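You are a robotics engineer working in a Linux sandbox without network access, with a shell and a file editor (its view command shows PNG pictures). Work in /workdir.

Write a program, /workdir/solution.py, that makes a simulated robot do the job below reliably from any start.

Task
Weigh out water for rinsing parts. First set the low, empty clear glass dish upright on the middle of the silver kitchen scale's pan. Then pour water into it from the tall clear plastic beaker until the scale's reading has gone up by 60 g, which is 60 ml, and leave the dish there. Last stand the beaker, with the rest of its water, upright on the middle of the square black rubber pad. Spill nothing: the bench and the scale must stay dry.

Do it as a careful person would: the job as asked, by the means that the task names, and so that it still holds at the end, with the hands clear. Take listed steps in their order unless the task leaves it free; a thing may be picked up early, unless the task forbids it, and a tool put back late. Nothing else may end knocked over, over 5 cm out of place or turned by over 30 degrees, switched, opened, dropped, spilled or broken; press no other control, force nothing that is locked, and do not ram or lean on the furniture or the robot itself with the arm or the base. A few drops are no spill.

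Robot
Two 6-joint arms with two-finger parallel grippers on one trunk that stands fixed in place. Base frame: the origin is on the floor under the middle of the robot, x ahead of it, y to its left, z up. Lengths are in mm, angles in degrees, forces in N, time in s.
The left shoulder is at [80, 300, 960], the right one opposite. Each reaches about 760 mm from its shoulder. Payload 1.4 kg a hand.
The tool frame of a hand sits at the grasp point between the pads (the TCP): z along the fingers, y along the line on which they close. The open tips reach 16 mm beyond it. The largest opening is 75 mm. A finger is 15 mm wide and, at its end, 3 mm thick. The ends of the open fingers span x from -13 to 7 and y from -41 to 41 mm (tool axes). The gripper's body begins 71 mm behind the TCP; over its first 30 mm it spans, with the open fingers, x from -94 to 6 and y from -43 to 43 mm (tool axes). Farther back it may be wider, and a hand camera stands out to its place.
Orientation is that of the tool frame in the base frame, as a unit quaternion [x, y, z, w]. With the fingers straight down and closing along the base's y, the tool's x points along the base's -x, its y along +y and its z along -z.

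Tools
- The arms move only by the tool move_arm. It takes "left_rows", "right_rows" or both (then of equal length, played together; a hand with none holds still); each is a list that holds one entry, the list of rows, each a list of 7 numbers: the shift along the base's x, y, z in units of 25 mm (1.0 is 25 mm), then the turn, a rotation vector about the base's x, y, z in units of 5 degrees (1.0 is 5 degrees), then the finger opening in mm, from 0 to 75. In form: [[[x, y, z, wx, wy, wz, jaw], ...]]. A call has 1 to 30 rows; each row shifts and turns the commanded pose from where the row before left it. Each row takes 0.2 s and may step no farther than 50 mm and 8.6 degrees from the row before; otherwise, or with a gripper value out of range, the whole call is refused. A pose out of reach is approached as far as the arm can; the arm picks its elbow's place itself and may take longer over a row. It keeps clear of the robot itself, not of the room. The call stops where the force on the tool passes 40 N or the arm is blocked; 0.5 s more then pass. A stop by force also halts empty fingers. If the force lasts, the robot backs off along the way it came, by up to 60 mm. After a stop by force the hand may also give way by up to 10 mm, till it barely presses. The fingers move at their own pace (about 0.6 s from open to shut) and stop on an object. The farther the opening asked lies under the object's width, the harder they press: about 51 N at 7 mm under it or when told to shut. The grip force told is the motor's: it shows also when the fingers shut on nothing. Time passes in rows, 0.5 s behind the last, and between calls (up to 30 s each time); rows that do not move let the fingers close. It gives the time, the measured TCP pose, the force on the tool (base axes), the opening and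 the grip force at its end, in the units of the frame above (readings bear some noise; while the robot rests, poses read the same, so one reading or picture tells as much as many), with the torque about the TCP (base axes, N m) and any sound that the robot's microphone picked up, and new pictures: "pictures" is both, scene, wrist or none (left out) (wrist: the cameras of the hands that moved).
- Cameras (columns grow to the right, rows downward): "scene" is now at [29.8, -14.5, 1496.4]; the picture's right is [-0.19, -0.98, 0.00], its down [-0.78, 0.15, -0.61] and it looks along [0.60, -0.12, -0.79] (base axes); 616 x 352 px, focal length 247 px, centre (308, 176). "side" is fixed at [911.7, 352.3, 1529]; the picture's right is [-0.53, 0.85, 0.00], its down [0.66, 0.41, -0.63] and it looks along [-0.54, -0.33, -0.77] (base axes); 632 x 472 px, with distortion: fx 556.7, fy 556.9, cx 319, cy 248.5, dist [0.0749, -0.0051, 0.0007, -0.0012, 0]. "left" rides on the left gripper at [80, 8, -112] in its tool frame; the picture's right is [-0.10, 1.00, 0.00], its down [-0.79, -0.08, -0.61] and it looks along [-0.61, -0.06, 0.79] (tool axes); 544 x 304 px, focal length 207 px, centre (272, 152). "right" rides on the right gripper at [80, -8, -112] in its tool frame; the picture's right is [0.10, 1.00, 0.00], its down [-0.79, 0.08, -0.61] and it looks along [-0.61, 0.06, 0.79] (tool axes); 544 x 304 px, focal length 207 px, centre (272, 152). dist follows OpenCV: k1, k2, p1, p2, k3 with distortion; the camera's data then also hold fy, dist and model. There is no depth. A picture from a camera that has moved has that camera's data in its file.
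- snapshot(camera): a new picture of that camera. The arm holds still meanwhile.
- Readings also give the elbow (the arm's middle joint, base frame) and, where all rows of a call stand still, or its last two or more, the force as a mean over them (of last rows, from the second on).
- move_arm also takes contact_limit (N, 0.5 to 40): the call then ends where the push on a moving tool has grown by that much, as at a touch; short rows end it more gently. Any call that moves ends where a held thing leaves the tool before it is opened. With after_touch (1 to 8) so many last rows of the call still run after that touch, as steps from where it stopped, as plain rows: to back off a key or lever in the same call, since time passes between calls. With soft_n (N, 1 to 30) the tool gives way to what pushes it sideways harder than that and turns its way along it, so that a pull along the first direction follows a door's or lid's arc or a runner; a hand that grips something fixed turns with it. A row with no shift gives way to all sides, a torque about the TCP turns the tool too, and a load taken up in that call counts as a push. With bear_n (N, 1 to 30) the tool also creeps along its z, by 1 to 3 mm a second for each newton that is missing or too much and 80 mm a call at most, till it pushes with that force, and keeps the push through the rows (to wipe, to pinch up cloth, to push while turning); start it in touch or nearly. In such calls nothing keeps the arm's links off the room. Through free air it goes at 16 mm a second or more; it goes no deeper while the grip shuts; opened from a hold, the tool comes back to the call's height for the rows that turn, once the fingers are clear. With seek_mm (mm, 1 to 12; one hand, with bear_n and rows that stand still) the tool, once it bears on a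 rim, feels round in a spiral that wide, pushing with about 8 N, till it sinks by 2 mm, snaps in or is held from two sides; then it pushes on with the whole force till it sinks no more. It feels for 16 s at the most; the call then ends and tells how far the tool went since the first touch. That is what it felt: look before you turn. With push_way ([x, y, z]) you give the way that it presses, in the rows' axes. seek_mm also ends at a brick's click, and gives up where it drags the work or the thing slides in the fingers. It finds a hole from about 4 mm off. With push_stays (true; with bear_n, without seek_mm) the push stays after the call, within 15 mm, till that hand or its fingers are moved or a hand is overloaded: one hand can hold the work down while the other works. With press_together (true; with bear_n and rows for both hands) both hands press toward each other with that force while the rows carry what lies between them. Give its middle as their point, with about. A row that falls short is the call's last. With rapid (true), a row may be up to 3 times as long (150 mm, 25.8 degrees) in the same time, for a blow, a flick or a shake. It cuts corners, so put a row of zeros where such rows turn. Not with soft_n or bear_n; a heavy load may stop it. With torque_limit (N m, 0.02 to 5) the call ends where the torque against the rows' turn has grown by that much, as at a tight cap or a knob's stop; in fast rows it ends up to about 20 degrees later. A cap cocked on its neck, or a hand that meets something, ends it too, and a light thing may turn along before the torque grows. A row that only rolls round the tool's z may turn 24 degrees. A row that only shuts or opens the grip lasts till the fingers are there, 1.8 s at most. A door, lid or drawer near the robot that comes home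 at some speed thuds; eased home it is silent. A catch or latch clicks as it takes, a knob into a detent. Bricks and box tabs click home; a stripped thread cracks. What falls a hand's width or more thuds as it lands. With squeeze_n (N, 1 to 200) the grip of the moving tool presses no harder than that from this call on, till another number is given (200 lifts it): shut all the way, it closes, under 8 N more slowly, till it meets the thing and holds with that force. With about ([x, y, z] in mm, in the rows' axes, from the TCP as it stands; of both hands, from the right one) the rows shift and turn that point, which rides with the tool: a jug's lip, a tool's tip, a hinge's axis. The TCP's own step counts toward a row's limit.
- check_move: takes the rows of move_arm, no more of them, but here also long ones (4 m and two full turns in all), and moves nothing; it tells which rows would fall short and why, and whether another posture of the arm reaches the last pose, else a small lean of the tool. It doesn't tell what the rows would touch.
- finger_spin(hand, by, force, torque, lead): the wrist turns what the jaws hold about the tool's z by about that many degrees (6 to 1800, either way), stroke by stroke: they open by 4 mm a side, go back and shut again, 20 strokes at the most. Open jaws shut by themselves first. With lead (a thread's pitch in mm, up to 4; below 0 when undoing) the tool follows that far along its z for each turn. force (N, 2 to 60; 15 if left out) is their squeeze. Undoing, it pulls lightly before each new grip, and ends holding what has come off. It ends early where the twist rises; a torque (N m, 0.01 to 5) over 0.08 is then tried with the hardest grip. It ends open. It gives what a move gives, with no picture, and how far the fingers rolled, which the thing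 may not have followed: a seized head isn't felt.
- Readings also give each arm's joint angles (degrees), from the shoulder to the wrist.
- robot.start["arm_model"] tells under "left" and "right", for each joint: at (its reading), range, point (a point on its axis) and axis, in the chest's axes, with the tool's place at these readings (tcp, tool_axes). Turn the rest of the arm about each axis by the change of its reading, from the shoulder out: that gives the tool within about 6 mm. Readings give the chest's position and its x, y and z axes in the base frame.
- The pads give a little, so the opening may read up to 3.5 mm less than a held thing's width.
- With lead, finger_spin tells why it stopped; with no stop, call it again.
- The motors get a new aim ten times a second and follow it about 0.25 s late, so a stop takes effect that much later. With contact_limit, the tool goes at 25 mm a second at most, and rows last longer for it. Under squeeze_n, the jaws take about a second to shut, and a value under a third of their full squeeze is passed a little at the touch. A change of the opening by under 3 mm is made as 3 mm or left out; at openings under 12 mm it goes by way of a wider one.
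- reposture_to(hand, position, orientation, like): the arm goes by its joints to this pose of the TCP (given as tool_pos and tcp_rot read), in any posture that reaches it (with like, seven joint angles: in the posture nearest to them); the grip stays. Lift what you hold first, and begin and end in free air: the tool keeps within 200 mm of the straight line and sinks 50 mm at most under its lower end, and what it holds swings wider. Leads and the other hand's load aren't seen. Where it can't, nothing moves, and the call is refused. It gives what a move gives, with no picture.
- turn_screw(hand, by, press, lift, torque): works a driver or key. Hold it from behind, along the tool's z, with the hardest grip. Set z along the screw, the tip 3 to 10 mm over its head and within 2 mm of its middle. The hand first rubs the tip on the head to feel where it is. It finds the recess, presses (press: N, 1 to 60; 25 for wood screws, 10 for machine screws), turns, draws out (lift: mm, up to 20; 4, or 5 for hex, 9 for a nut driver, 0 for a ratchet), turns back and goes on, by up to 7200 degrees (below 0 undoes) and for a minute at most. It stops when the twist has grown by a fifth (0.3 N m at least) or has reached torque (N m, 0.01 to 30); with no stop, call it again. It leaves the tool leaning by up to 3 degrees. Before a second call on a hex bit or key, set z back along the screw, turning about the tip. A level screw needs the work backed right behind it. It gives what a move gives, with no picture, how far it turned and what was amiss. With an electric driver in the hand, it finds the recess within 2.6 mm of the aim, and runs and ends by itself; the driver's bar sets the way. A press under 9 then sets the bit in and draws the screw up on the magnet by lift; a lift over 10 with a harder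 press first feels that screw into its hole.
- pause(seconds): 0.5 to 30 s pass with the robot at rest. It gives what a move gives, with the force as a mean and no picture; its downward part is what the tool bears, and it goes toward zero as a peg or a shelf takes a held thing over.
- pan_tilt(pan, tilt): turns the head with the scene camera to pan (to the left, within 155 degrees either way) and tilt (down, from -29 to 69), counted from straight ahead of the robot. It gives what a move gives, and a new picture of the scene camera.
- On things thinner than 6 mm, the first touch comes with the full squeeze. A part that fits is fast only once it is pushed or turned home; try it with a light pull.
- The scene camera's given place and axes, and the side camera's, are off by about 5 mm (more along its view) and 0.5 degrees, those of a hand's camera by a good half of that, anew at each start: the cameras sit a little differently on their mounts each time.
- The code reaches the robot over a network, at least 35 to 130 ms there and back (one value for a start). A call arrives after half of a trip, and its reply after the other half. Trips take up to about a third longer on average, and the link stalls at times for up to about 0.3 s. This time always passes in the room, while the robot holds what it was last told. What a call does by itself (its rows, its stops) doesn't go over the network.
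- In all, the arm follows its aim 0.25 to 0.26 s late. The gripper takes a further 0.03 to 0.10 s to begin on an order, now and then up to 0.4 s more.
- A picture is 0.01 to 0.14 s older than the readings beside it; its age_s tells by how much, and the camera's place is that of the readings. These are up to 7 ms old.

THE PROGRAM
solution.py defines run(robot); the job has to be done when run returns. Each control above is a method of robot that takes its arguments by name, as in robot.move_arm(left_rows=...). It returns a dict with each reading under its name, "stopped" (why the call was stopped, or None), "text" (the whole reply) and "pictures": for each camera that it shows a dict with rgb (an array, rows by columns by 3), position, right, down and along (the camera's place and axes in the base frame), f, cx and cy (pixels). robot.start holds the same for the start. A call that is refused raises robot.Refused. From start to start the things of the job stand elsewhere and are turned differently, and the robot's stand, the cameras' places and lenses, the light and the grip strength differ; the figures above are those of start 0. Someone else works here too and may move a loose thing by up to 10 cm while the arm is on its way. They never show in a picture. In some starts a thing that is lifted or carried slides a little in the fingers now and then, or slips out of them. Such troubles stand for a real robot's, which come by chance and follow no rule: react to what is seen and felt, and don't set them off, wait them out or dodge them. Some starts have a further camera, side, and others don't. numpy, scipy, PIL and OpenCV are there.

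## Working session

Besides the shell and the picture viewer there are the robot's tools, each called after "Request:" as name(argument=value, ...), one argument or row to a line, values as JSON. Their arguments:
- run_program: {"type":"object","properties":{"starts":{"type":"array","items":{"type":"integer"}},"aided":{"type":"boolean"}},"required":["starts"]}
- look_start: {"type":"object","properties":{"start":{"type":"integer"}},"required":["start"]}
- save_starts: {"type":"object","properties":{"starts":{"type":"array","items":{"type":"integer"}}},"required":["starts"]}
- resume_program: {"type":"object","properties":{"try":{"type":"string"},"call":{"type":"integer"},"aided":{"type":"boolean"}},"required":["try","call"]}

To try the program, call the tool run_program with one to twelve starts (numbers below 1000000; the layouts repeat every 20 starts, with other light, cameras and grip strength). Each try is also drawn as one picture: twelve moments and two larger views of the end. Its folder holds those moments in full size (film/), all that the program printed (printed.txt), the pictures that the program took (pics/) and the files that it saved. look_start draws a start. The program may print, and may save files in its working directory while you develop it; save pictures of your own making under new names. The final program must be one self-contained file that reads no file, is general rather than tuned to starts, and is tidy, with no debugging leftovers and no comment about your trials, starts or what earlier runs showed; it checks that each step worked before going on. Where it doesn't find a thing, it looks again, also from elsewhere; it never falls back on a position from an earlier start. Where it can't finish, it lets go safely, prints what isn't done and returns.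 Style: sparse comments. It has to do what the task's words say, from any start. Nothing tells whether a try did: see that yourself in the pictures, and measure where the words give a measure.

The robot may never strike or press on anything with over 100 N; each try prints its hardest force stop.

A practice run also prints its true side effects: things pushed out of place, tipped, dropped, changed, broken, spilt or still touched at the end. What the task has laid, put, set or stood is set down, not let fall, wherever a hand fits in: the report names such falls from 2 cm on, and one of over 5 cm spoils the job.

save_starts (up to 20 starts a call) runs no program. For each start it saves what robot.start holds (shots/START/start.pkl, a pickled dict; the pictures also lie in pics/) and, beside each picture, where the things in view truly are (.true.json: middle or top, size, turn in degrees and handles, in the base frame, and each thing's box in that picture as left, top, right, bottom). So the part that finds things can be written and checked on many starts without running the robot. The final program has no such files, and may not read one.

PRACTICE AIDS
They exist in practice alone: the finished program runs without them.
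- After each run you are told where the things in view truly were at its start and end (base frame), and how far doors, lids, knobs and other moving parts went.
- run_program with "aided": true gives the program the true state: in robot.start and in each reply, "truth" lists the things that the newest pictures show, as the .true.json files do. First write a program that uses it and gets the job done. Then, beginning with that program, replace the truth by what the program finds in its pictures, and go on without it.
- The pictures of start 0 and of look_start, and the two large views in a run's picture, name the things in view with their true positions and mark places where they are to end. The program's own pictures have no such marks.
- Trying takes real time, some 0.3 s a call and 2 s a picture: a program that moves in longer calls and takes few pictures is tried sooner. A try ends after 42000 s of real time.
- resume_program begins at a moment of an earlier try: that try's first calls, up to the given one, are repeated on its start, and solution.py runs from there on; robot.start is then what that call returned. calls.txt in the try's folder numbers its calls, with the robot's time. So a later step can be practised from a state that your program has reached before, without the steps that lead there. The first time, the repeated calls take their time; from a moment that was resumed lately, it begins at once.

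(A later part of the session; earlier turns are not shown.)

```bash
cd /workdir && cat src/a_geo.py src/b_view.py src/c_arm.py
```

```text
"""Weigh 60 g of water from the beaker into the glass dish on the kitchen scale."""
import contextlib
import itertools
from collections import namedtuple

import cv2
import numpy as np
from scipy.spatial.transform import Rotation

BENCH = 760.0
PAN_TOP = BENCH + 18.0
PAN_MIDDLE = np.array([18.0, 0.0])
WANTED_G = 60
OPEN = 75.0

Y, Z = np.eye(3)[1:]
Pose = namedtuple("Pose", "p R")
Edge = namedtuple("Edge", "points tangents channel sign owner")
Vessel = namedtuple("Vessel", "name radius height weight opening grip_range squeeze")
DISH = Vessel("dish", 46.0, 60.0, 1.3, 36.0, (1.5, 16.0), 25)
BEAKER = Vessel("beaker", 31.0, 95.0, 1.3, OPEN, (52.0, 68.0), 30)


class Trouble(Exception):
    """Something went wrong that a fresh look at the bench may mend."""


class GiveUp(Exception):
    """The job can't be finished."""


def turn(rotvec):
    return Rotation.from_rotvec(np.asarray(rotvec, float), degrees=True).as_matrix()


def turn_between(start, end):
    return Rotation.from_matrix(end @ start.T).as_rotvec(degrees=True)


def heading(degrees):
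    return np.array([np.cos(np.radians(degrees)), np.sin(np.radians(degrees)), 0.0])


def azimuth(vector):
    return float(np.degrees(np.arctan2(vector[1], vector[0])))


def tool_turn(yaw, pitch, roll=0.0):
    """Fingers toward the heading yaw, raised by pitch from straight down."""
    return turn(Z * yaw) @ turn(-Y * pitch) @ np.diag([-1.0, 1.0, -1.0]) @ turn(Z * roll)


def shifted(pose, shift):
    return Pose(pose.p + shift, pose.R)


def between(start, end, step=40.0, swing=7.0):
    rotvec = turn_between(start.R, end.R)
    count = int(np.ceil(max(np.linalg.norm(end.p - start.p) / step, np.linalg.norm(rotvec) / swing, 1e-6)))
    return [Pose(start.p + (end.p - start.p) * k / count, turn(rotvec * k / count) @ start.R)
            for k in range(1, count + 1)]


def along(poses, step=40.0, swing=7.0):
    return [p for a, b in zip(poses, poses[1:]) for p in between(a, b, step, swing)]


def circle(radius, height, count=36):
    """Points of a level circle, and its tangents there."""
    angles = np.arange(count) * 2 * np.pi / count
    points = np.stack([np.cos(angles), np.sin(angles), 0 * angles], -1)
    return radius * points + height * Z, np.cross(Z, points)


def jacobian(function, x, delta=0.01):
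    base = function(x)
    return base, np.stack([(function(x + delta * e) - base) / delta for e in np.eye(len(x))], -1)


class Chain:
    """The six joints of one arm."""
    USED = [0, 1, 3, 4, 5, 6]

    def __init__(self, start, side):
        model = start["arm_model"][side]
        chest = np.array(start["chest position"], float)
        self.home = np.array(model["at"])[self.USED]
        self.low, self.high = np.array(model["range"])[self.USED].T
        self.points = np.array(model["point"])[self.USED] + chest
        axes = np.array(model["axis"])[self.USED]
        self.axes = axes / np.linalg.norm(axes, axis=1, keepdims=True)
        self.tool = Pose(np.array(model["tcp"]) + chest,
                         Rotation.from_matrix(np.array(model["tool_axes"]).T).as_matrix())

    def links(self, q):
        R, t, points, axes = np.eye(3), np.zeros(3), [], []
        for point, axis, spin in zip(self.points, self.axes, turn(self.axes * (q - self.home)[:, None])):
            points.append(R @ point + t)
            axes.append(R @ axis)
            R, t = R @ spin, t + R @ (point - spin @ point)
        return Pose(R @ self.tool.p + t, R @ self.tool.R), np.array(points), np.array(axes)

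    def forward(self, q):
        return self.links(q)[0]

    def inverse(self, pose, seed=None):
        wrist = pose.p + pose.R @ (self.tool.R.T @ (self.points[5] - self.tool.p))
        if np.linalg.norm(wrist - self.points[0]) > 640:
            return None
        if seed is None:
            seed = np.array([self.axes[0, 2] * azimuth(wrist - self.points[0]), 45, 75, 30, 90, 0])
        q = np.array(seed, float)
        for _ in range(25):
            now, points, axes = self.links(q)
            error = np.r_[pose.p - now.p, 200 * np.radians(turn_between(now.R, pose.R))]
            if np.linalg.norm(error) < 0.1:
                return q
            J = np.vstack([np.cross(axes, now.p - points).T, 200 * axes.T])
            step = np.degrees(np.linalg.solve(J.T @ J + 20 * np.eye(6), J.T @ error))
            q = q + step * min(1.0, 25 / np.abs(step).max())
            q[2] = max(q[2], 16.0)
        return None


def sample(image, pixels):
    flat = pixels.reshape(-1, 2).astype(np.float32)
    rows = np.vstack([flat, np.zeros((1024 - len(flat) % 1024, 2), np.float32)])
    values = cv2.remap(image, rows.reshape(-1, 1024, 2), None, cv2.INTER_LINEAR)
    return values.reshape(-1, *image.shape[2:])[:len(flat)].reshape(pixels.shape[:-1] + image.shape[2:])


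class View:
    """A picture, its camera's pose and the part of it that the hands leave free."""

    def __init__(self, picture, distant=False):
        self.distant, self.edge_noise = distant, 2.5 if distant else 1.5
        self.rgb = picture["rgb"].astype(np.float32)
        axes = np.array([picture["right"], picture["down"], picture["along"]]).T
        self.camera = Pose(np.array(picture["position"], float), Rotation.from_matrix(axes).as_matrix())
        self.focal = picture["f"]
        self.centre = np.array([picture["cx"], picture["cy"]]) - 0.5
        self.planes = cv2.split(self.rgb + 15)
        self.free = np.pad(np.ones(np.subtract(self.rgb.shape[:2], 8), np.float32), 4)

    def project(self, points, camera=None):
        camera = camera or self.camera
        local = (points - camera.p) @ camera.R
        return self.centre + self.focal * local[..., :2] / np.maximum(local[..., 2:], 1e-3)

    def hide(self, points, margin=4, camera=None):
        outline = cv2.convexHull(self.project(points, camera).clip(-5000, 5000).astype(np.int32))
        cv2.fillConvexPoly(self.free, outline, 0)
        cv2.polylines(self.free, [outline], True, 0, 2 * margin)


def edge_normals(place, edge):
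    pixels = place(edge, edge.points)
    tangent = place(edge, edge.points + edge.tangents) - pixels
    normal = tangent[..., ::-1] * [-1, 1]
    return pixels, normal / (np.linalg.norm(normal, axis=-1, keepdims=True) + 1e-9)


def match_edge(view, place, edge, reach):
    """Looks across each point of a model edge for the picture's edge."""
    pixels, normal = edge_normals(place, edge)
    offsets = np.arange(-reach - 1, reach + 1.01, 0.5)
    line = pixels[:, None] + normal[:, None] * offsets[:, None]
    side = normal[:, None, ::-1] * [-1, 1]
    profile = sum(sample(view.planes[edge.channel], line + k * side) for k in (-1, 0, 1)) + 1
    inner, outer, offsets = profile[:, :-4], profile[:, 4:], offsets[2:-2]
    steps = edge.sign * (inner - outer) / profile.mean(1, keepdims=True)
    best = np.argmax(steps * np.exp(-0.5 * (offsets / reach) ** 2), 1).clip(1, len(offsets) - 2)
    before, peak, after = (steps[np.arange(len(best)), best + k] for k in (-1, 0, 1))
    fraction = np.clip(0.5 * (before - after) / np.minimum(before - 2 * peak + after, -1e-6), -1, 1)
    found = pixels + normal * (offsets[best] + 0.5 * fraction)[:, None]
    seen = sample(view.free, pixels) > 0.99
    good = seen & (peak > 0.1)
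    return edge.points[good], found[good], normal[good], seen.sum()


def fit_edges(view, placer, edges, x, covariance, reaches):
    """Finds the x (prior: zero, covariance) for which placer(x) lays the edges on those of the picture."""
    prior = np.linalg.inv(covariance)
    for reach in reaches:
        matches = [match_edge(view, placer(x), edge, reach) for edge in edges]

        def misfit(v):
            place = placer(v)
            return np.concatenate([((place(edge, points) - found) * normal).sum(1)
                                   for edge, (points, found, normal, _) in zip(edges, matches)])

        for _ in range(3):
            error, J = jacobian(misfit, x)
            weight = 1 / (1 + (error / (0.3 * reach)) ** 2) / view.edge_noise ** 2
            information = J.T @ (J * weight[:, None]) + prior
            x = x - np.linalg.solve(information, J.T @ (weight * error) + prior @ x)
    return x, np.linalg.inv(information), int((np.abs(error) < 1).sum()), sum(m[3] for m in matches)


def rough_turn(view, flats):
    """The turn of the camera that brings the outlines nearest to where the picture has them."""
    tilts = np.arange(-9, 9.1, 0.75)
    turns = np.array(list(itertools.product(tilts, tilts, np.arange(-6, 6.1, 1.5))))
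    score = np.zeros(len(turns))
    for flat in flats:
        local = (flat.to_world(flat.edge.points[::2]) - view.camera.p) @ view.camera.R
        ahead = local[:, 2] > 30
        normal = 3 * edge_normals(lambda _, p: view.project(flat.to_world(p)), flat.edge)[1][::2][ahead]
        local = local[ahead] @ turn(turns)
        pixels = view.centre + view.focal * local[..., :2] / np.maximum(local[..., 2:], 1)
        image = cv2.GaussianBlur(np.log(view.planes[flat.edge.channel]), (0, 0), 1.5)
        step = flat.edge.sign * (sample(image, pixels - normal) - sample(image, pixels + normal))
        score += (np.tanh(step / 0.4) * sample(view.free, pixels)).sum(1)
    return view.camera.R @ turns[score.argmax()]


class Survey:
    """One joint estimate of the arms' and cameras' errors and of the flat things' places."""
    PLAY = np.array([1.2, 1.2, 1.2, 0.2, 0.2, 0.2])

    def __init__(self):
        self.x, self.doubt, self.flats = np.zeros(0), np.zeros((0, 0)), []

    def add(self, spread):
        part = slice(len(self.x), len(self.x) + len(spread))
        self.x, self.doubt = np.pad(self.x, (0, len(spread))), np.pad(self.doubt, (0, len(spread)))
        self.reset(part, 0.0, spread)
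        return part

    def reset(self, part, value, spread):
        self.doubt[part], self.doubt[:, part] = 0, 0
        self.x[part], self.doubt[part, part] = value, np.diag(np.square(spread))

    def update(self, view, camera_for):
        """Fits the flat things' outlines in a view; camera_for(x) is the pose of its camera."""
        flats = [flat for flat in self.flats if flat.found]
        n = len(self.x)

        def camera(v):
            mounted = camera_for(self.x + v[:n])
            return Pose(mounted.p + v[n:n + 3], turn(v[n + 3:]) @ mounted.R)

        def placer(v):
            pose, x = camera(v), self.x + v[:n]
            return lambda edge, points: view.project(edge.owner.to_world(points, x), pose)

        covariance = np.diag(np.r_[np.zeros(n), self.PLAY ** 2])
        covariance[:n, :n] = self.doubt
        v = np.zeros(n + 6)
        view.camera = camera(v)
        _, J = jacobian(lambda u: turn_between(view.camera.R, camera(u).R), v)
        if np.diag(J @ covariance @ J.T).max() > 1.0:
            v[n + 3:] = rough_turn(view, flats)
        v, doubt, good, seen = fit_edges(view, placer, [flat.edge for flat in flats], v, covariance,
                                         (3, 2, 2) if view.distant else (8, 6, 4, 3, 2, 2))
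        if good >= max(25, 0.5 * seen) and v @ np.linalg.solve(covariance, v) < 60:
            view.camera = camera(v)
            self.x, self.doubt = self.x + v[:n], doubt[:n, :n]


CELL = 4.0
GRID_X, GRID_Y = np.arange(280, 960, CELL), np.arange(-760, 560, CELL)


def bench_grid(height):
    return np.stack(np.meshgrid(GRID_X, GRID_Y, [height], indexing="ij"), -1)[:, :, 0]


def looks_grey(rgb):
    return (rgb.min(-1) > 0.72 * rgb.max(-1)) & (rgb[..., 0] > 70)


def looks_black(rgb):
    return (rgb.max(-1) < 65) & (rgb[..., 1] < 1.25 * rgb[..., 0]) & (rgb[..., 0] < 1.2 * rgb[..., 2])


def looks_salmon(rgb):
    return (rgb[..., 0] > 1.15 * rgb[..., 1]) & (rgb[..., 0] > 130)


class Flat:
    """A flat, rectangular thing on the bench. Its part of the survey: x, y, yaw and stretch."""

    def __init__(self, survey, size, corner, top, likeness, bright, oblong=0.3):
        self.survey, self.size, self.top, self.likeness = survey, np.array(size, float), top, likeness
        self.spread = [10.0, 10.0, 4.0, oblong]
        self.part, self.found = survey.add(self.spread), False
        survey.flats.append(self)
        points, tangents = [], []
        for k in range(4):
            depth, width = np.roll(self.size / 2, k)
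            run = np.linspace(-1, 1, int(width / 4)) * (width - corner)
            points.append(np.outer(run, heading(90 * k + 90)) + depth * heading(90 * k))
            tangents.append(np.tile(heading(90 * k + 90), (len(run), 1)))
        self.edge = Edge(np.vstack(points), np.vstack(tangents), *((0, 1) if bright else (1, -1)), self)

    @property
    def yaw(self):
        return self.survey.x[self.part][2]

    def to_world(self, local=(0.0, 0.0), x=None):
        x, y, yaw, stretch = (self.survey.x if x is None else x)[self.part]
        local = np.asarray(local)[..., :2] * (1 + np.array([stretch, -stretch]) / self.size)
        return local @ np.array([heading(yaw), heading(yaw + 90)]) + [x, y, self.top]

    def to_local(self, points):
        return (points - self.to_world()) @ np.array([heading(self.yaw), heading(self.yaw + 90)]).T

    def nearest(self, points):
        return self.to_world(self.to_local(points).clip(-self.size / 2, self.size / 2))

    def gap(self, points):
        return (np.abs(self.to_local(points)) - self.size / 2).max(-1)

    def search(self, view):
        """Slides the rectangle over a top view of how much each spot looks like this thing, and notes the best fit."""
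        image = self.likeness(sample(view.rgb, view.project(bench_grid(self.top))) + 10).astype(np.float32)
        cells = np.stack(np.meshgrid(*[np.arange(-45, 46) * CELL] * 2, indexing="ij"), -1)
        best, place = 0.55, None
        for yaw in range(-45, 45, 5):
            beyond = (np.abs(cells @ turn(Z * yaw)[:2, :2]) - self.size / 2).max(-1)
            inside, around = beyond < 0, (beyond > 0) & (beyond < 16)
            kernel = inside / inside.sum() - around / around.sum()
            score = cv2.filter2D(image, -1, kernel, borderType=cv2.BORDER_CONSTANT)
            if score.max() > best:
                row, column = np.unravel_index(score.argmax(), score.shape)
                best, place = score.max(), np.array([GRID_X[row], GRID_Y[column], yaw, 0.0])
        if place is not None:
            self.survey.reset(self.part, place, self.spread)
            self.found = True
        return place is not None

    def confirm(self, view, share):
        """Makes sure that a view has so large a share of the outline where it should be."""
        points, _, _, seen = match_edge(view, lambda _, p: view.project(self.to_world(p)), self.edge, 8)
        if seen >= 25 and len(points) < share * seen:
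            raise Trouble("the scale or the pad has moved")


def finger_edges():
    outer = np.array([(6.5, 38.9, 15.8), (6.5, 44.1, -12.9), (6.5, 60.6, -52.0)])
    lines = [(outer[0], outer[1]), (outer[1], outer[2]), (np.array([-40.5, 37.5, -33.5]), np.array([-4.5, 37.5, 17.9]))]
    edges = []
    for side, (a, b) in itertools.product((1, -1), lines):
        a, b = a * [1, side, 1], b * [1, side, 1]
        tangent = side * (a - b) / np.linalg.norm(a - b)
        edges.append(Edge(a + np.linspace(0.1, 0.9, 14)[:, None] * (b - a), np.tile(tangent, (14, 1)), 1, -1, None))
    return edges


def hand_hulls(opening):
    """Convex parts of the hand, in its tool frame."""
    w = opening / 2
    finger = np.array([(7, w, 16), (-8, w, 16), (7, w + 2, 16), (7, w + 23, -52), (7, w + 23, -78), (7, w, -78),
                       (-62, w, -65), (-62, w + 20, -65)])
    body = np.array([(x, y, z) for x in (7, -94) for y in (-43, 43) for z in (-71, -110)] +
                    [(7, y, -62) for y in (-43, 43)], float)
    return [finger, finger * [1, -1, 1], body]


class Arm:
    """One arm. Its poses are true ones: the readings, corrected by what its camera has shown."""
    # Joint offsets, shift of the base, shift and turn of the camera on its mount.
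    ERROR_SPREAD = [1.2, 2.0, 2.5, 3.0, 2.0, 1.5, 3, 3, 3, 2.5, 2.5, 2.5, 0.3, 0.3, 0.3]
    # Friction makes each joint trail its command by about this many degrees.
    TRAIL = np.array([0.22, 0.6, 0.5, 0.42, 0.25, 0.22])
    # Degrees by which each joint gives under a newton millimetre.
    GIVE = np.array([1, 1, 1, 6, 6, 6]) * 1e-3

    def __init__(self, robot, side, survey):
        self.robot, self.side, self.survey = robot, side, survey
        self.outward = 1 if side == "left" else -1
        self.chain = Chain(robot.start, side)
        self.part = survey.add(self.ERROR_SPREAD)
        self.note(robot.start)
        self.jaw, self.weight, self.weight_at = OPEN, 0.0, np.zeros(3)
        self.forget_aim()
        camera = View(robot.start["pictures"][side]).camera
        self.mount = Pose(self.aim.R.T @ (camera.p - self.aim.p), self.aim.R.T @ camera.R)

    def note(self, reply):
        self.q = np.array(reply[self.side + "_joint angles"])[Chain.USED]
        self.opening = reply[self.side + "_gripper_width"]

    def forget_aim(self):
        self.aim, self.q_goal, self.q_sent = self.chain.forward(self.q), self.q, self.q
        self.lead, self.trim = np.zeros(6), np.zeros(6)

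    @property
    def errors(self):
        return self.survey.x[self.part]

    @property
    def pose(self):
        return self.pose_at(self.q)

    @property
    def goal(self):
        return self.pose_at(self.q_goal)

    def pose_at(self, q, errors=None):
        errors = self.errors if errors is None else errors
        return shifted(self.chain.forward(q + errors[:6]), errors[6:9])

    def mount_with(self, errors):
        return Pose(self.mount.p + errors[9:12], turn(errors[12:15]) @ self.mount.R)

    def camera_with(self, errors):
        pose, mount = self.pose_at(self.q, errors), self.mount_with(errors)
        return Pose(pose.p + pose.R @ mount.p, pose.R @ mount.R)

    def bearing(self, point):
        return azimuth(point[:2] - self.chain.points[0, :2])

    def distance(self, points):
        return np.linalg.norm((points - self.chain.points[0])[..., :2], axis=-1)

    def joints_for(self, pose, seed=None):
        q = self.chain.inverse(shifted(pose, -self.errors[6:9]), seed)
        return None if q is None else q - self.errors[:6]

    def slack(self, q):
        """Degrees left to the nearest joint stop or to a straight elbow."""
        if q is None:
            return -1.0
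        return min((q - self.chain.low).min(), (self.chain.high - q).min(), (min(q[2], q[2] + self.errors[2]) - 22) / 2)

    def least_slack(self, poses):
        q, least = None, np.inf
        for pose in poses:
            q = self.joints_for(pose, q)
            least = min(least, self.slack(q))
            if least < 0:
                break
        return least

    def reaches(self, poses):
        return self.least_slack(poses) > 4

    def snapshot(self):
        return View(self.robot.snapshot(camera=self.side)["pictures"][self.side])

    def look(self):
        """A view of the hand's camera, which also improves the survey."""
        view = self.snapshot()
        for hull in hand_hulls(self.opening):
            view.hide(hull, camera=self.mount_with(self.errors))
        self.survey.update(view, lambda x: self.camera_with(x[self.part]))
        return view

    def calibrate_mount(self):
        """Finds how the camera sits on the hand from the open fingers' outline."""
        view, survey = self.snapshot(), self.survey

        def placer(v):
            mount = self.mount_with((survey.x + v)[self.part])
            return lambda _, points: view.project(points, mount)

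        v, doubt, good, seen = fit_edges(view, placer, finger_edges(), 0 * survey.x, survey.doubt, (10, 6, 4, 3, 2))
        if good > 0.6 * seen:
            survey.x, survey.doubt = survey.x + v, doubt

    def sag(self, q):
        pose, points, axes = self.chain.links(q)
        return -self.weight * self.GIVE * np.cross(axes, pose.p + pose.R @ self.weight_at - points)[:, 2]

    def bear(self, weight):
        """Takes a weight up, or hands it over to what the held thing stands on."""
        self.weight = weight
        self.play([self.q_goal] * 2)

    def play(self, joints, **options):
        """Runs through joint targets, a row each, and leads each joint by what it would trail."""
        rows = []
        for self.q_goal in joints:
            q = self.q_goal + self.trim - self.sag(self.q_goal)
            self.lead, self.q_sent = np.clip(self.lead + 4 * (q - self.q_sent), -self.TRAIL, self.TRAIL), q
            for aim in between(self.aim, self.chain.forward(q + self.lead), 48, 8.2):
                rows.append(np.r_[(aim.p - self.aim.p) / 25, turn_between(self.aim.R, aim.R) / 5, self.jaw].tolist())
                self.aim = aim
        for first in range(0, len(rows), 30):
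            reply = self.robot.move_arm(**{self.side + "_rows": [rows[first:first + 30]]}, pictures="none", **options)
            self.note(reply)
            if reply["stopped"] or f"{self.side} hand out of reach" in reply["text"]:
                self.halt(reply)

    def halt(self, reply):
        """Makes the measured pose the commanded one again, which a stop does by itself."""
        if not reply["stopped"]:
            with contextlib.suppress(self.robot.Refused):
                self.robot.reposture_to(hand=self.side, position=reply[self.side + "_tool_pos"],
                                        orientation=reply[self.side + "_tcp_rot"], like=reply[self.side + "_joint angles"])
        self.forget_aim()
        raise Trouble(f"the {self.side} arm stopped: {reply['stopped'] or 'out of reach'}")

    def joints_along(self, poses, seed=None):
        joints = [seed]
        for pose in poses:
            joints.append(self.joints_for(pose, joints[-1]))
            if joints[-1] is None:
                raise Trouble(f"the {self.side} arm can't reach that far")
        return joints[1:]

    def follow(self, poses):
        self.play(self.joints_along(poses, self.q_goal))

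    def move(self, *poses, step=30.0):
        """Straight lines through the poses."""
        self.follow(along([self.goal, *poses], step, 6))

    def swing_to(self, pose):
        """By the joints, for free air."""
        start, end = self.q_goal, self.joints_along([pose])[0]
        count = max(len(between(self.goal, pose, 35, 6)), int(np.abs(end - start).max() / 8))
        self.trim = np.zeros(6)
        self.play(np.linspace(start, end, count + 1)[1:])

    def settle(self, within=1.5, tries=4):
        for _ in range(tries):
            pose, goal = self.pose, self.goal
            if max(np.linalg.norm(pose.p - goal.p), 2 * np.linalg.norm(turn_between(pose.R, goal.R))) < within:
                break
            self.trim = np.clip(self.trim + self.q_goal - self.q, -2.5, 2.5)
            self.play([self.q_goal])

    def set_jaw(self, opening, rows=3, **options):
        self.jaw = float(opening)
        self.play([self.q_goal] * rows, **options)
```

```bash
cd /workdir && cat src/d_display.py src/e_glass.py src/f_plan.py src/g_pour.py
```

```text
# The display's digits and its "g", at one character to the millimetre.
FONT = """
|           |           |           |           |           |           |
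|   .:++:.  |    .:::   |   .:+++.  |   .:++:.  |      .::. | .::++++::.|
|  .+#####: |  .:+##+.  |  :+#####: | .:+#####: |     .+##: | .+#+++##+.|
| .:#:..+#+.| .:+###+.  | .+#:..+##.| :++:..+##.|    .:###: | .++:    . |
| .++.  .##.| .:::+#:.  | .++.  .+#:| .+:.  .##.|    :+###: | .++.      |
| :#+.  .+#:|    .+#:.  |       .+#:|       .+#.|   .+::+#: | :++:      |
| :#+.  .+#:|    .+#+.  |      .:#+.|     ..:+:.|  .:+..+#: | :###+++:. |
| :#:   .+#:|    .+#:.  |     .:++: |   .:+#+:. |  :+: .+#: | :###+###+.|
| :#+   .+#:|    .+#:.  |    .:#+:. |    .+##+. | .+:   +#: | .::.. :##:|
| :#+   .+#:|    .+#:.  |   .+#+:   |      .:##.|.:+:  .+#: |       .+#+|
|.:#+.  .+#:|    .+#:.  |  .+++.    |       .+#:|:+##+++###+|        +#+|
| .##.  .++.|    .+#:   | .:#:.     |.:+:   .+#:|.:++++####+| .:.   .+#+|
| .+#+..+#:.|  ...+#+.. |.:##+......|.:##:..:##:|      .+#: |.:##: .:#+.|
|  .#####+. | :+#######:| :########:| .+######:.|      .+#: |..+###+##: |
|   .:++:.  | .:+++:+++:| .:::::::::|  .:+++::. |      .:+. |  .:+++:.. |
|           |           |           |           |           |           |
|           |           |           |           |           |
|   ..:+:.  |.:++++++++:|  ..:+++.  |   .:+::.  |  .:+++.:+:|
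|  .:+####: |.:########+| .:+#+###+.| .:+####+. | .+#+:++##+|
|  :++..+#+.|  .....+##:| :++:  :##:| .++:..+#+.| :#+.  :##:|
| .++:   ...|       :++.| :#+.  .+#:| :#+.  .##.|.+#:   .+#:|
| :++.      |      .++: | :##.  .+#:| :#:   .+#:|.+#:    +#:|
| :#+.::+:  |     .+#:. |  :#+..:+:.| :#+   .+#:|.+#:    :#:|
| :##++###+.|     :#+.  |  .+####+. | :##:  :##:|.+#:   .+#:|
| :##:..:##:|    .+#:   | .:++::##: | .+##+++##:| +#+.  .+#:|
| :#+.  .+#:|    :##.   | :++.  .##:|  .:++::##:| :##+::+##:|
|.:#+.  .+#:|   .+#+.   |.+#:    +#+|       .+#.|  :##+::+#:|
| :#+.  .+#:|   .+#:    |.+#:   .+#+|....   .++.|    ..  +#:|
| .+#+. :++.|   :##:    |.:##.  .+#:|.:##:..+#:.| ...   .+#:|
|  .+####+:.|  .:##.    | .+##+++#+.| .+#####+. | :##:..:#+.|
|   .:++:.. |   .::.    |  .:+++::. |  .:++::.  |  :###+++. |
|           |           |           |           |   .....   |
"""
DISPLAY = np.array([-86.0, 0.0])


def font_glyphs():
    lines = [line.split("|")[1:-1] for line in FONT.strip().splitlines()]
    pictures = [*zip(*lines[:16]), *zip(*lines[16:])]
    return [cv2.resize(np.float32([[" .:+#".index(c) for c in row] for row in picture]), None, fx=2, fy=2)
            for picture in pictures]


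def read_display(view, scale):
    """The grams that the scale shows in a view, or None where they are not plain to read."""
    up, right = np.meshgrid(np.arange(22, -22, -0.5), np.arange(-42, 42, 0.5), indexing="ij")
    grey = sample(view.rgb.mean(-1), view.project(scale.to_world(DISPLAY + np.stack([up, -right], -1)) + 1.5 * Z))
    ink = cv2.GaussianBlur(1 - grey / (1 + cv2.morphologyEx(grey, cv2.MORPH_CLOSE, np.ones((15, 15)))), (0, 0), 0.8)
    fits = np.array([cv2.dilate(cv2.matchTemplate(ink, glyph, cv2.TM_CCOEFF_NORMED), np.ones((3, 3)))
                     for glyph in font_glyphs()])
    # Each digit's fit, moved to where the "g" stands for the last, second last and third last digit.
    slots = np.array([np.roll(fits[:10], (7, offset), (1, 2)) for offset in (34, 57, 79)])
    totals = fits[10] + np.cumsum(slots.max(1) - 0.65, 0)
    last, row, column = np.unravel_index(totals.argmax(), totals.shape)
    scores = slots[last::-1, :, row, column]
    ranked = np.sort(scores)
    if min(fits[10, row, column], ranked[:, -1].min()) < 0.75 or (ranked[:, -1] - ranked[:, -2]).min() < 0.02:
        return None
    return int("".join(map(str, scores.argmax(1))))


def looks_wooden(rgb):
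    red, green, blue = np.moveaxis(rgb, -1, 0)
    return (red > 0.95 * green) & (green > 1.15 * blue) & (green - blue > red - green)


def edge_field(view, blur):
    """For each pixel the direction of its edge, as a doubled angle, scaled by how plain the edge is."""
    image = cv2.GaussianBlur(np.log(view.rgb + 25), (0, 0), blur)
    dx, dy = cv2.Sobel(image, -1, 1, 0), cv2.Sobel(image, -1, 0, 1)
    tensor = np.stack([dy * dy - dx * dx, -2 * dx * dy, dx * dx + dy * dy], -1).sum(2)
    tensor = cv2.GaussianBlur(tensor, (0, 0), blur)
    field = tensor[..., :2] / (tensor[..., 2:] + 4 * np.median(tensor[..., 2]))
    return np.dstack([field, looks_wooden(view.rgb), np.ones_like(view.free)]) * view.free[..., None]


def outline(vessel, eyes):
    """Points and tangents of the rim, the foot's front and the two sides, as seen from each of the eyes."""
    radius = vessel.radius - 1.4
    graze = np.arccos(np.minimum(radius / np.linalg.norm(eyes[:, :2], axis=1), 1))[:, None]
    rim = np.tile((np.arange(32) + 0.5) * np.pi / 16, (len(eyes), 1))
    angles = np.hstack([rim, graze * np.linspace(-0.85, 0.85, 16), graze * np.repeat([1, -1], 10)])
    angles += np.arctan2(eyes[:, 1:2], eyes[:, :1])
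    heights = np.r_[np.full(32, vessel.height), np.full(16, 3), np.tile(np.linspace(0.1, 0.92, 10) * vessel.height, 2)]
    cos, sin, upright = np.cos(angles), np.sin(angles), np.arange(68) >= 48
    points = np.stack([radius * cos, radius * sin, heights + 0 * cos], -1)
    return points, np.where(upright[:, None], Z, np.stack([-sin, cos, 0 * cos], -1))


def outline_match(view, field, vessel, bases, R):
    """For each base: how well the picture's edges follow the vessel's outline, and the share of it in view."""
    bases, to_world = bases[:, None], np.swapaxes(R, -1, -2)
    points, tangents = outline(vessel, ((view.camera.p - bases) @ R)[:, 0])
    points = bases + points @ to_world
    pixels = view.project(points)
    du, dv = np.moveaxis(view.project(points + tangents @ to_world) - pixels, -1, 0)
    a, b, _, seen = np.moveaxis(sample(field, pixels), -1, 0)
    follows = (a * (du * du - dv * dv) + 2 * b * du * dv) / (du * du + dv * dv + 1e-9)
    # A jar with a wooden lid has much the same outline.
    lid = sample(field, view.project(bases + circle(20, vessel.height, 6)[0] @ to_world))[..., 2]
    return follows.mean(1) - 0.35 * lid.mean(1), seen.mean(1)


def lattice(xs, ys, zs=(0.0,)):
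    return np.stack(np.meshgrid(xs, ys, zs), -1).reshape(-1, 3)


def around(reach, step):
    return np.arange(-reach, reach + step / 2, step)


def match_scores(views, vessel, bases, R, blur=0.7):
    """How plainly the views show the vessel at each base: about 0.6 where it is, under 0.4 elsewhere."""
    follows, seen = np.sum([outline_match(view, edge_field(view, blur), vessel, bases, R) for view in views], 0)
    return follows / np.maximum(seen, 0.7 * len(views) ** 0.75)


def find_standing(view, vessel, expected, resting, reach=130, least=0.35):
    """The foot of a vessel near where it is expected, or None. Farther off it has to be plainer."""
    base, height_errors = expected, around(6, 1.5)
    coarse = np.vstack([lattice(*[around(reach, 2)] * 2), lattice(*[around(14, 2)] * 2, height_errors)])
    for shifts in (coarse, lattice(*[around(2, 0.5)] * 2, height_errors)):
        bases, leans = resting(vessel, base + shifts)
        needed = np.where(np.linalg.norm(bases - expected, axis=1) < 15, least, 0.47) + 0.002 * shifts[:, 2] ** 2
        margins = match_scores([view], vessel, bases + shifts * Z, leans) - needed
        base = bases[margins.argmax()]
    return base if margins.max() > 0 else None


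def find_held(view, vessel, hand, planned, last):
    """The hold as the hand's own camera shows it. The last one stands where the view is not plain."""
    R = hand.R @ planned.R.T
    slides = lattice(around(12, 2), around(4, 1), np.arange(-7, vessel.height + 10 - planned.p[2]))
    holds = planned.p + slides
    scores = match_scores([view], vessel, hand.p - holds @ R.T, R)
    scores -= slides[:, :2] ** 2 @ [0.0005, 0.002]
    scores -= np.interp(holds[:, 2] - last.p[2], [-12, -4, 4, 8], [0.08, 0, 0, 0.02])
    return Pose(holds[scores.argmax()], planned.R) if scores.max() > 0.25 else last


SAFE_Z = BENCH + 165.0
LIFT = 36.0
Plan = namedtuple("Plan", "merit arm hold yaw")


def hand_points(opening):
    cube = np.array([87.0, 0, -121]) + np.array(list(itertools.product((-12, 12), (-21, 21), (-12, 12))))
    stalk = np.array([(87.0, 0, -121), (-10.0, 0, -135)])
    return np.vstack([np.linspace(a, b, 4) for hull in [*hand_hulls(opening), cube, stalk]
                      for a, b in itertools.combinations(hull, 2)])


def holds_for(vessel):
    """Poses of the hand in the vessel's frame: the dish is taken by its wall, the beaker from the side."""
    if vessel is DISH:
        return [Pose(np.array([0, side * (DISH.radius - 2.5), DISH.height - 8]), tool_turn(0, pitch))
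                for pitch in (50, 56, 42, 61, 33, 22) for side in (1, -1)]
    return [Pose(53.0 * Z, tool_turn(0, 62)), Pose(63.0 * Z, tool_turn(0, 66))]


def hand_for(hold, base, yaw):
    spin = turn(Z * yaw)
    return Pose(base + spin @ hold.p, spin @ hold.R)


def above(pose):
    """A pose at a safe height, drawn back along the hand's heading."""
    rise = max(SAFE_Z - pose.p[2], 0)
    return shifted(pose, rise * (Z - 0.3 * heading(azimuth(pose.R[:, 2]))))


def look_pose(arm, target, height=SAFE_Z):
    """The steepest view of a point that the arm reaches, with the point clear of the fingers."""
    yaw = arm.bearing(target)
    for pitch in range(15, 65, 5):
        R = tool_turn(yaw, pitch)
        camera = R @ arm.mount.p
        back = (height + camera[2] - target[2]) * np.tan(np.radians(pitch + 17))
        pose = Pose(np.r_[(target - back * heading(yaw) - camera)[:2], height], R)
        if arm.reaches([pose]):
            return pose
    raise Trouble("a thing stands out of the arm's reach")


def looks_green(rgb):
    return (rgb[..., 1] > 1.15 * rgb[..., 0]) & (rgb[..., 1] > 0.92 * rgb[..., 2])


class Bench:
    """What stands where, and how much room that leaves."""

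    def __init__(self, survey):
        self.scale = Flat(survey, (220, 170), 20, PAN_TOP - 1, looks_grey, True)
        self.pad = Flat(survey, (153, 153), 4, BENCH + 1, looks_black, False, 3)
        self.mat = Flat(survey, (160, 250), 10, BENCH + 2, looks_salmon, True)
        self.at, self.front, self.clutter_gap = {}, None, None

    @property
    def pan(self):
        return self.scale.to_world(PAN_MIDDLE) + Z

    def place_for(self, vessel):
        return self.pan if vessel is DISH else self.pad.to_world()

    def resting(self, vessel, points):
        """Poses of a vessel with its foot at these points: upright, or leaning on the scale's edge."""
        outward = (points - self.scale.nearest(points)) * [1, 1, 0]
        gap = np.linalg.norm(outward, axis=-1, keepdims=True)
        on_scale = gap < 1
        sine = (PAN_TOP - BENCH) / (vessel.radius + gap) * (~on_scale & (gap < vessel.radius - 5))
        height = np.where(on_scale, PAN_TOP, BENCH + (self.pad.gap(points) < 0)[..., None] + vessel.radius * sine)
        lean = np.degrees(np.arcsin(sine)) * np.cross(Z, outward) / np.maximum(gap, 1)
        return Pose(points * [1, 1, 0] + height * Z, turn(lean))

    def way_in(self, vessel, hold, base, yaw):
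        """From a pose that has the vessel in view to the one that grips it."""
        lean = self.resting(vessel, base).R
        steps = [(55, 48), (0, 38), (0, 0)] if vessel is DISH else [(72, 16), (56, 0), (0, 0)]
        hands = [hand_for(hold, up * Z - back * heading(yaw), yaw) for back, up in steps]
        return [Pose(base + lean @ hand.p, lean @ hand.R) for hand in hands]

    def map_clutter(self, view):
        """Whatever is neither bare bench nor a known thing counts as an obstacle."""
        for vessel, base in self.at.items():
            view.hide(base + np.vstack([circle(vessel.radius + 4, z)[0] for z in (0, vessel.height)]), 2)
        grid = bench_grid(BENCH)
        pixels = view.project(grid)
        green = looks_green(sample(view.rgb, pixels) + 5)
        self.front = GRID_X[np.argmax(green.mean(1) > 0.3)]
        clutter = ~green & (sample(view.free, pixels) > 0.5) & (grid[..., 0] > self.front + 20)
        for flat in (self.scale, self.pad, self.mat):
            if flat.found:
                clutter &= flat.gap(grid) > 10 + flat.top - BENCH
        clutter = cv2.morphologyEx(clutter.astype(np.uint8), cv2.MORPH_OPEN, np.ones((4, 4)))
        self.clutter_gap = CELL * cv2.distanceTransform(1 - clutter, cv2.DIST_L2, 3)

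    def room(self, points, moved):
        """The least gap, in mm, between the points and all things but the vessel that is moved."""
        gaps = [points[:, 2] - BENCH, np.maximum(self.scale.gap(points), points[:, 2] - PAN_TOP - 2)]
        for vessel, base in self.at.items():
            if vessel is not moved:
                gaps.append(np.maximum(np.linalg.norm((points - base)[:, :2], axis=1) - vessel.radius,
                                       points[:, 2] - base[2] - vessel.height))
        # The clutter map is rough, so it only ever weighs against a way and rules none out.
        clutter = sample(self.clutter_gap, (points[:, 1::-1] - [GRID_Y[0], GRID_X[0]]) / CELL)
        gaps.append(np.maximum(8.5 + clutter / 4, points[:, 2] - BENCH - 100))
        return min(gap.min() for gap in gaps)

    def merit(self, arm, vessel, poses, points):
        room = min(self.room(pose.p + points @ pose.R.T, vessel) for pose in poses)
        return min(room, 14, 2 * arm.least_slack(poses)) if room > 8 else room

    def best_yaw(self, arm, vessel, hold, base):
        points, best = hand_points(vessel.opening), (0, None)
        for swerve in (0, 8, -8, 18, -18, 30, -30, 45, -45):
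            yaw = arm.bearing(base) + swerve
            poses = self.way_in(vessel, hold, base, yaw)
            merit = self.merit(arm, vessel, [above(poses[0]), *poses], points) - abs(swerve) / 50
            best = max(best, (merit, yaw), key=lambda option: option[0])
            if best[0] > 13:
                break
        return best

    def way(self, arm, vessel, hold, start, end):
        """Merit and stops (x, y, z, yaw) of a carry. It stays as low as it can and passes in front of the dish."""
        corners = [self.at[DISH] + [-112, y, 0] for y in np.array([-70, 70]) * np.sign(end[1] - start[1])]
        corners = [np.r_[corner, arm.bearing(corner)] for corner in corners
                   if vessel is BEAKER and (corner[1] - start[1]) * (end[1] - corner[1]) > 0]
        body = np.vstack([circle(vessel.radius, z)[0] for z in (0, vessel.height)])
        points, options = np.vstack([hand_points(vessel.opening), (body - hold.p) @ hold.R]), []
        for lift in (LIFT, 75, 115):
            stops = np.array([start, *corners, end])
            stops[:, 2] = BENCH + lift
            poses = [hand_for(hold, stop[:3], stop[3]) for stop in stops]
            options.append((self.merit(arm, vessel, [poses[0], *along(poses, 25)], points), stops))
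            if options[-1][0] > 5:
                break
        return max(options, key=lambda option: option[0])

    def onward(self, arm, vessel, hold, start, end):
        """Merit and stops for carrying a vessel from start (x, y, z, yaw) and setting it down at end."""
        merit, yaw = self.best_yaw(arm, vessel, hold, end)
        if merit <= 7:
            return merit, None
        way_merit, stops = self.way(arm, vessel, hold, start, np.r_[end, yaw])
        return min(merit, way_merit), stops

    def plan(self, arm, vessel, start, end=None):
        """The best way for an arm to take a vessel at start and, if an end is given, to set it down there."""
        best = None
        for hold in holds_for(vessel):
            merit, yaw = self.best_yaw(arm, vessel, hold, start)
            if end is not None and merit > 7:
                merit = min(merit, self.onward(arm, vessel, hold, np.r_[start, yaw], end)[0])
            if merit > (best.merit if best else 7):
                best = Plan(merit, arm, hold, yaw)
                if merit > 13:
                    break
        return best

    def free_spots(self, vessel):
        """Level places to set a vessel down on for a while."""
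        spots = bench_grid(BENCH)[::5, ::5].reshape(-1, 3)
        edge = vessel.radius + 8
        free = (self.clutter_gap[::5, ::5].ravel() > edge + 20) & (spots[:, 0] > self.front + edge + 10)
        for flat in (self.scale, self.pad, self.mat):
            if flat.found:
                free &= flat.gap(spots) > edge
        spots = np.vstack([spots[free], self.pad.to_world()])
        other = BEAKER if vessel is DISH else DISH
        spots = spots[np.linalg.norm(spots - self.at[other], axis=1) > edge + other.radius + 20]
        return [*spots, self.at[vessel]] if self.scale.gap(self.at[vessel]) > edge else list(spots)


# With the grip this far up the beaker, it has slid too far to pour with.
LOOSE_HOLD = 86.0
# A dip gives this share of the water that stands over the lip, less what the brim holds back.
DIP_SHARE, BRIM_ML = 0.68, 6.0
STEEPEST, MOST_ML = 88.0, 185.0
WATCH_WAY = np.array([-40.0, -40.0, 70.0])


def kept_at(tilt):
    """Millilitres that the beaker can hold at a tilt."""
    radius, across = BEAKER.radius - 1.5, np.linspace(-1, 1, 101)
    depth = np.clip(BEAKER.height - 2 - radius * (1 - across) * np.tan(np.radians(tilt)), 0, None)
    return np.pi * radius ** 2 * np.average(depth, weights=np.sqrt(1 - across ** 2)) / 1000


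def tilt_keeping(volume):
    tilts = np.arange(STEEPEST, -0.1, -0.5)
    return float(np.interp(volume, [kept_at(tilt) for tilt in tilts], tilts))


def pour_pose(hold, dish, yaw, tilt):
    """The lip lies over the dish, and the beaker's wall clears the rim. It tips forward and to the right."""
    way = yaw - 60
    inside = np.interp(tilt, [0, 30, 50], [-20, 15, 32])
    over = np.interp(tilt, [0, 30, 50, 60, 70, 80], [54, 56, 48, 38, 30, 23])
    lip = dish + (inside - DISH.radius) * heading(way) + (DISH.height + over) * Z
    upright = hand_for(hold, -BEAKER.radius * heading(way) - BEAKER.height * Z, yaw)
    tip = turn(tilt * heading(way + 90))
    return Pose(lip + tip @ upright.p, tip @ upright.R)


def watch_poses(arm, display):
    """Views of the display from the right, with the hand rolled away from the pouring one."""
    poses = []
    for side, rise, distance, swerve, pitch, roll in ((-105, 46, 185, 22, 76, -102), (-98, 42, 190, 28, 80, -98),
                                                      (-126, 34, 190, -15, 79, -90)):
        camera = display + distance * (np.cos(np.radians(rise)) * heading(side) + np.sin(np.radians(rise)) * Z)
        R = tool_turn(arm.bearing(display) + swerve, pitch, roll)
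        poses.append(Pose(camera - R @ arm.mount.p, R))
    return [pose for pose in poses if arm.reaches([pose])]
```

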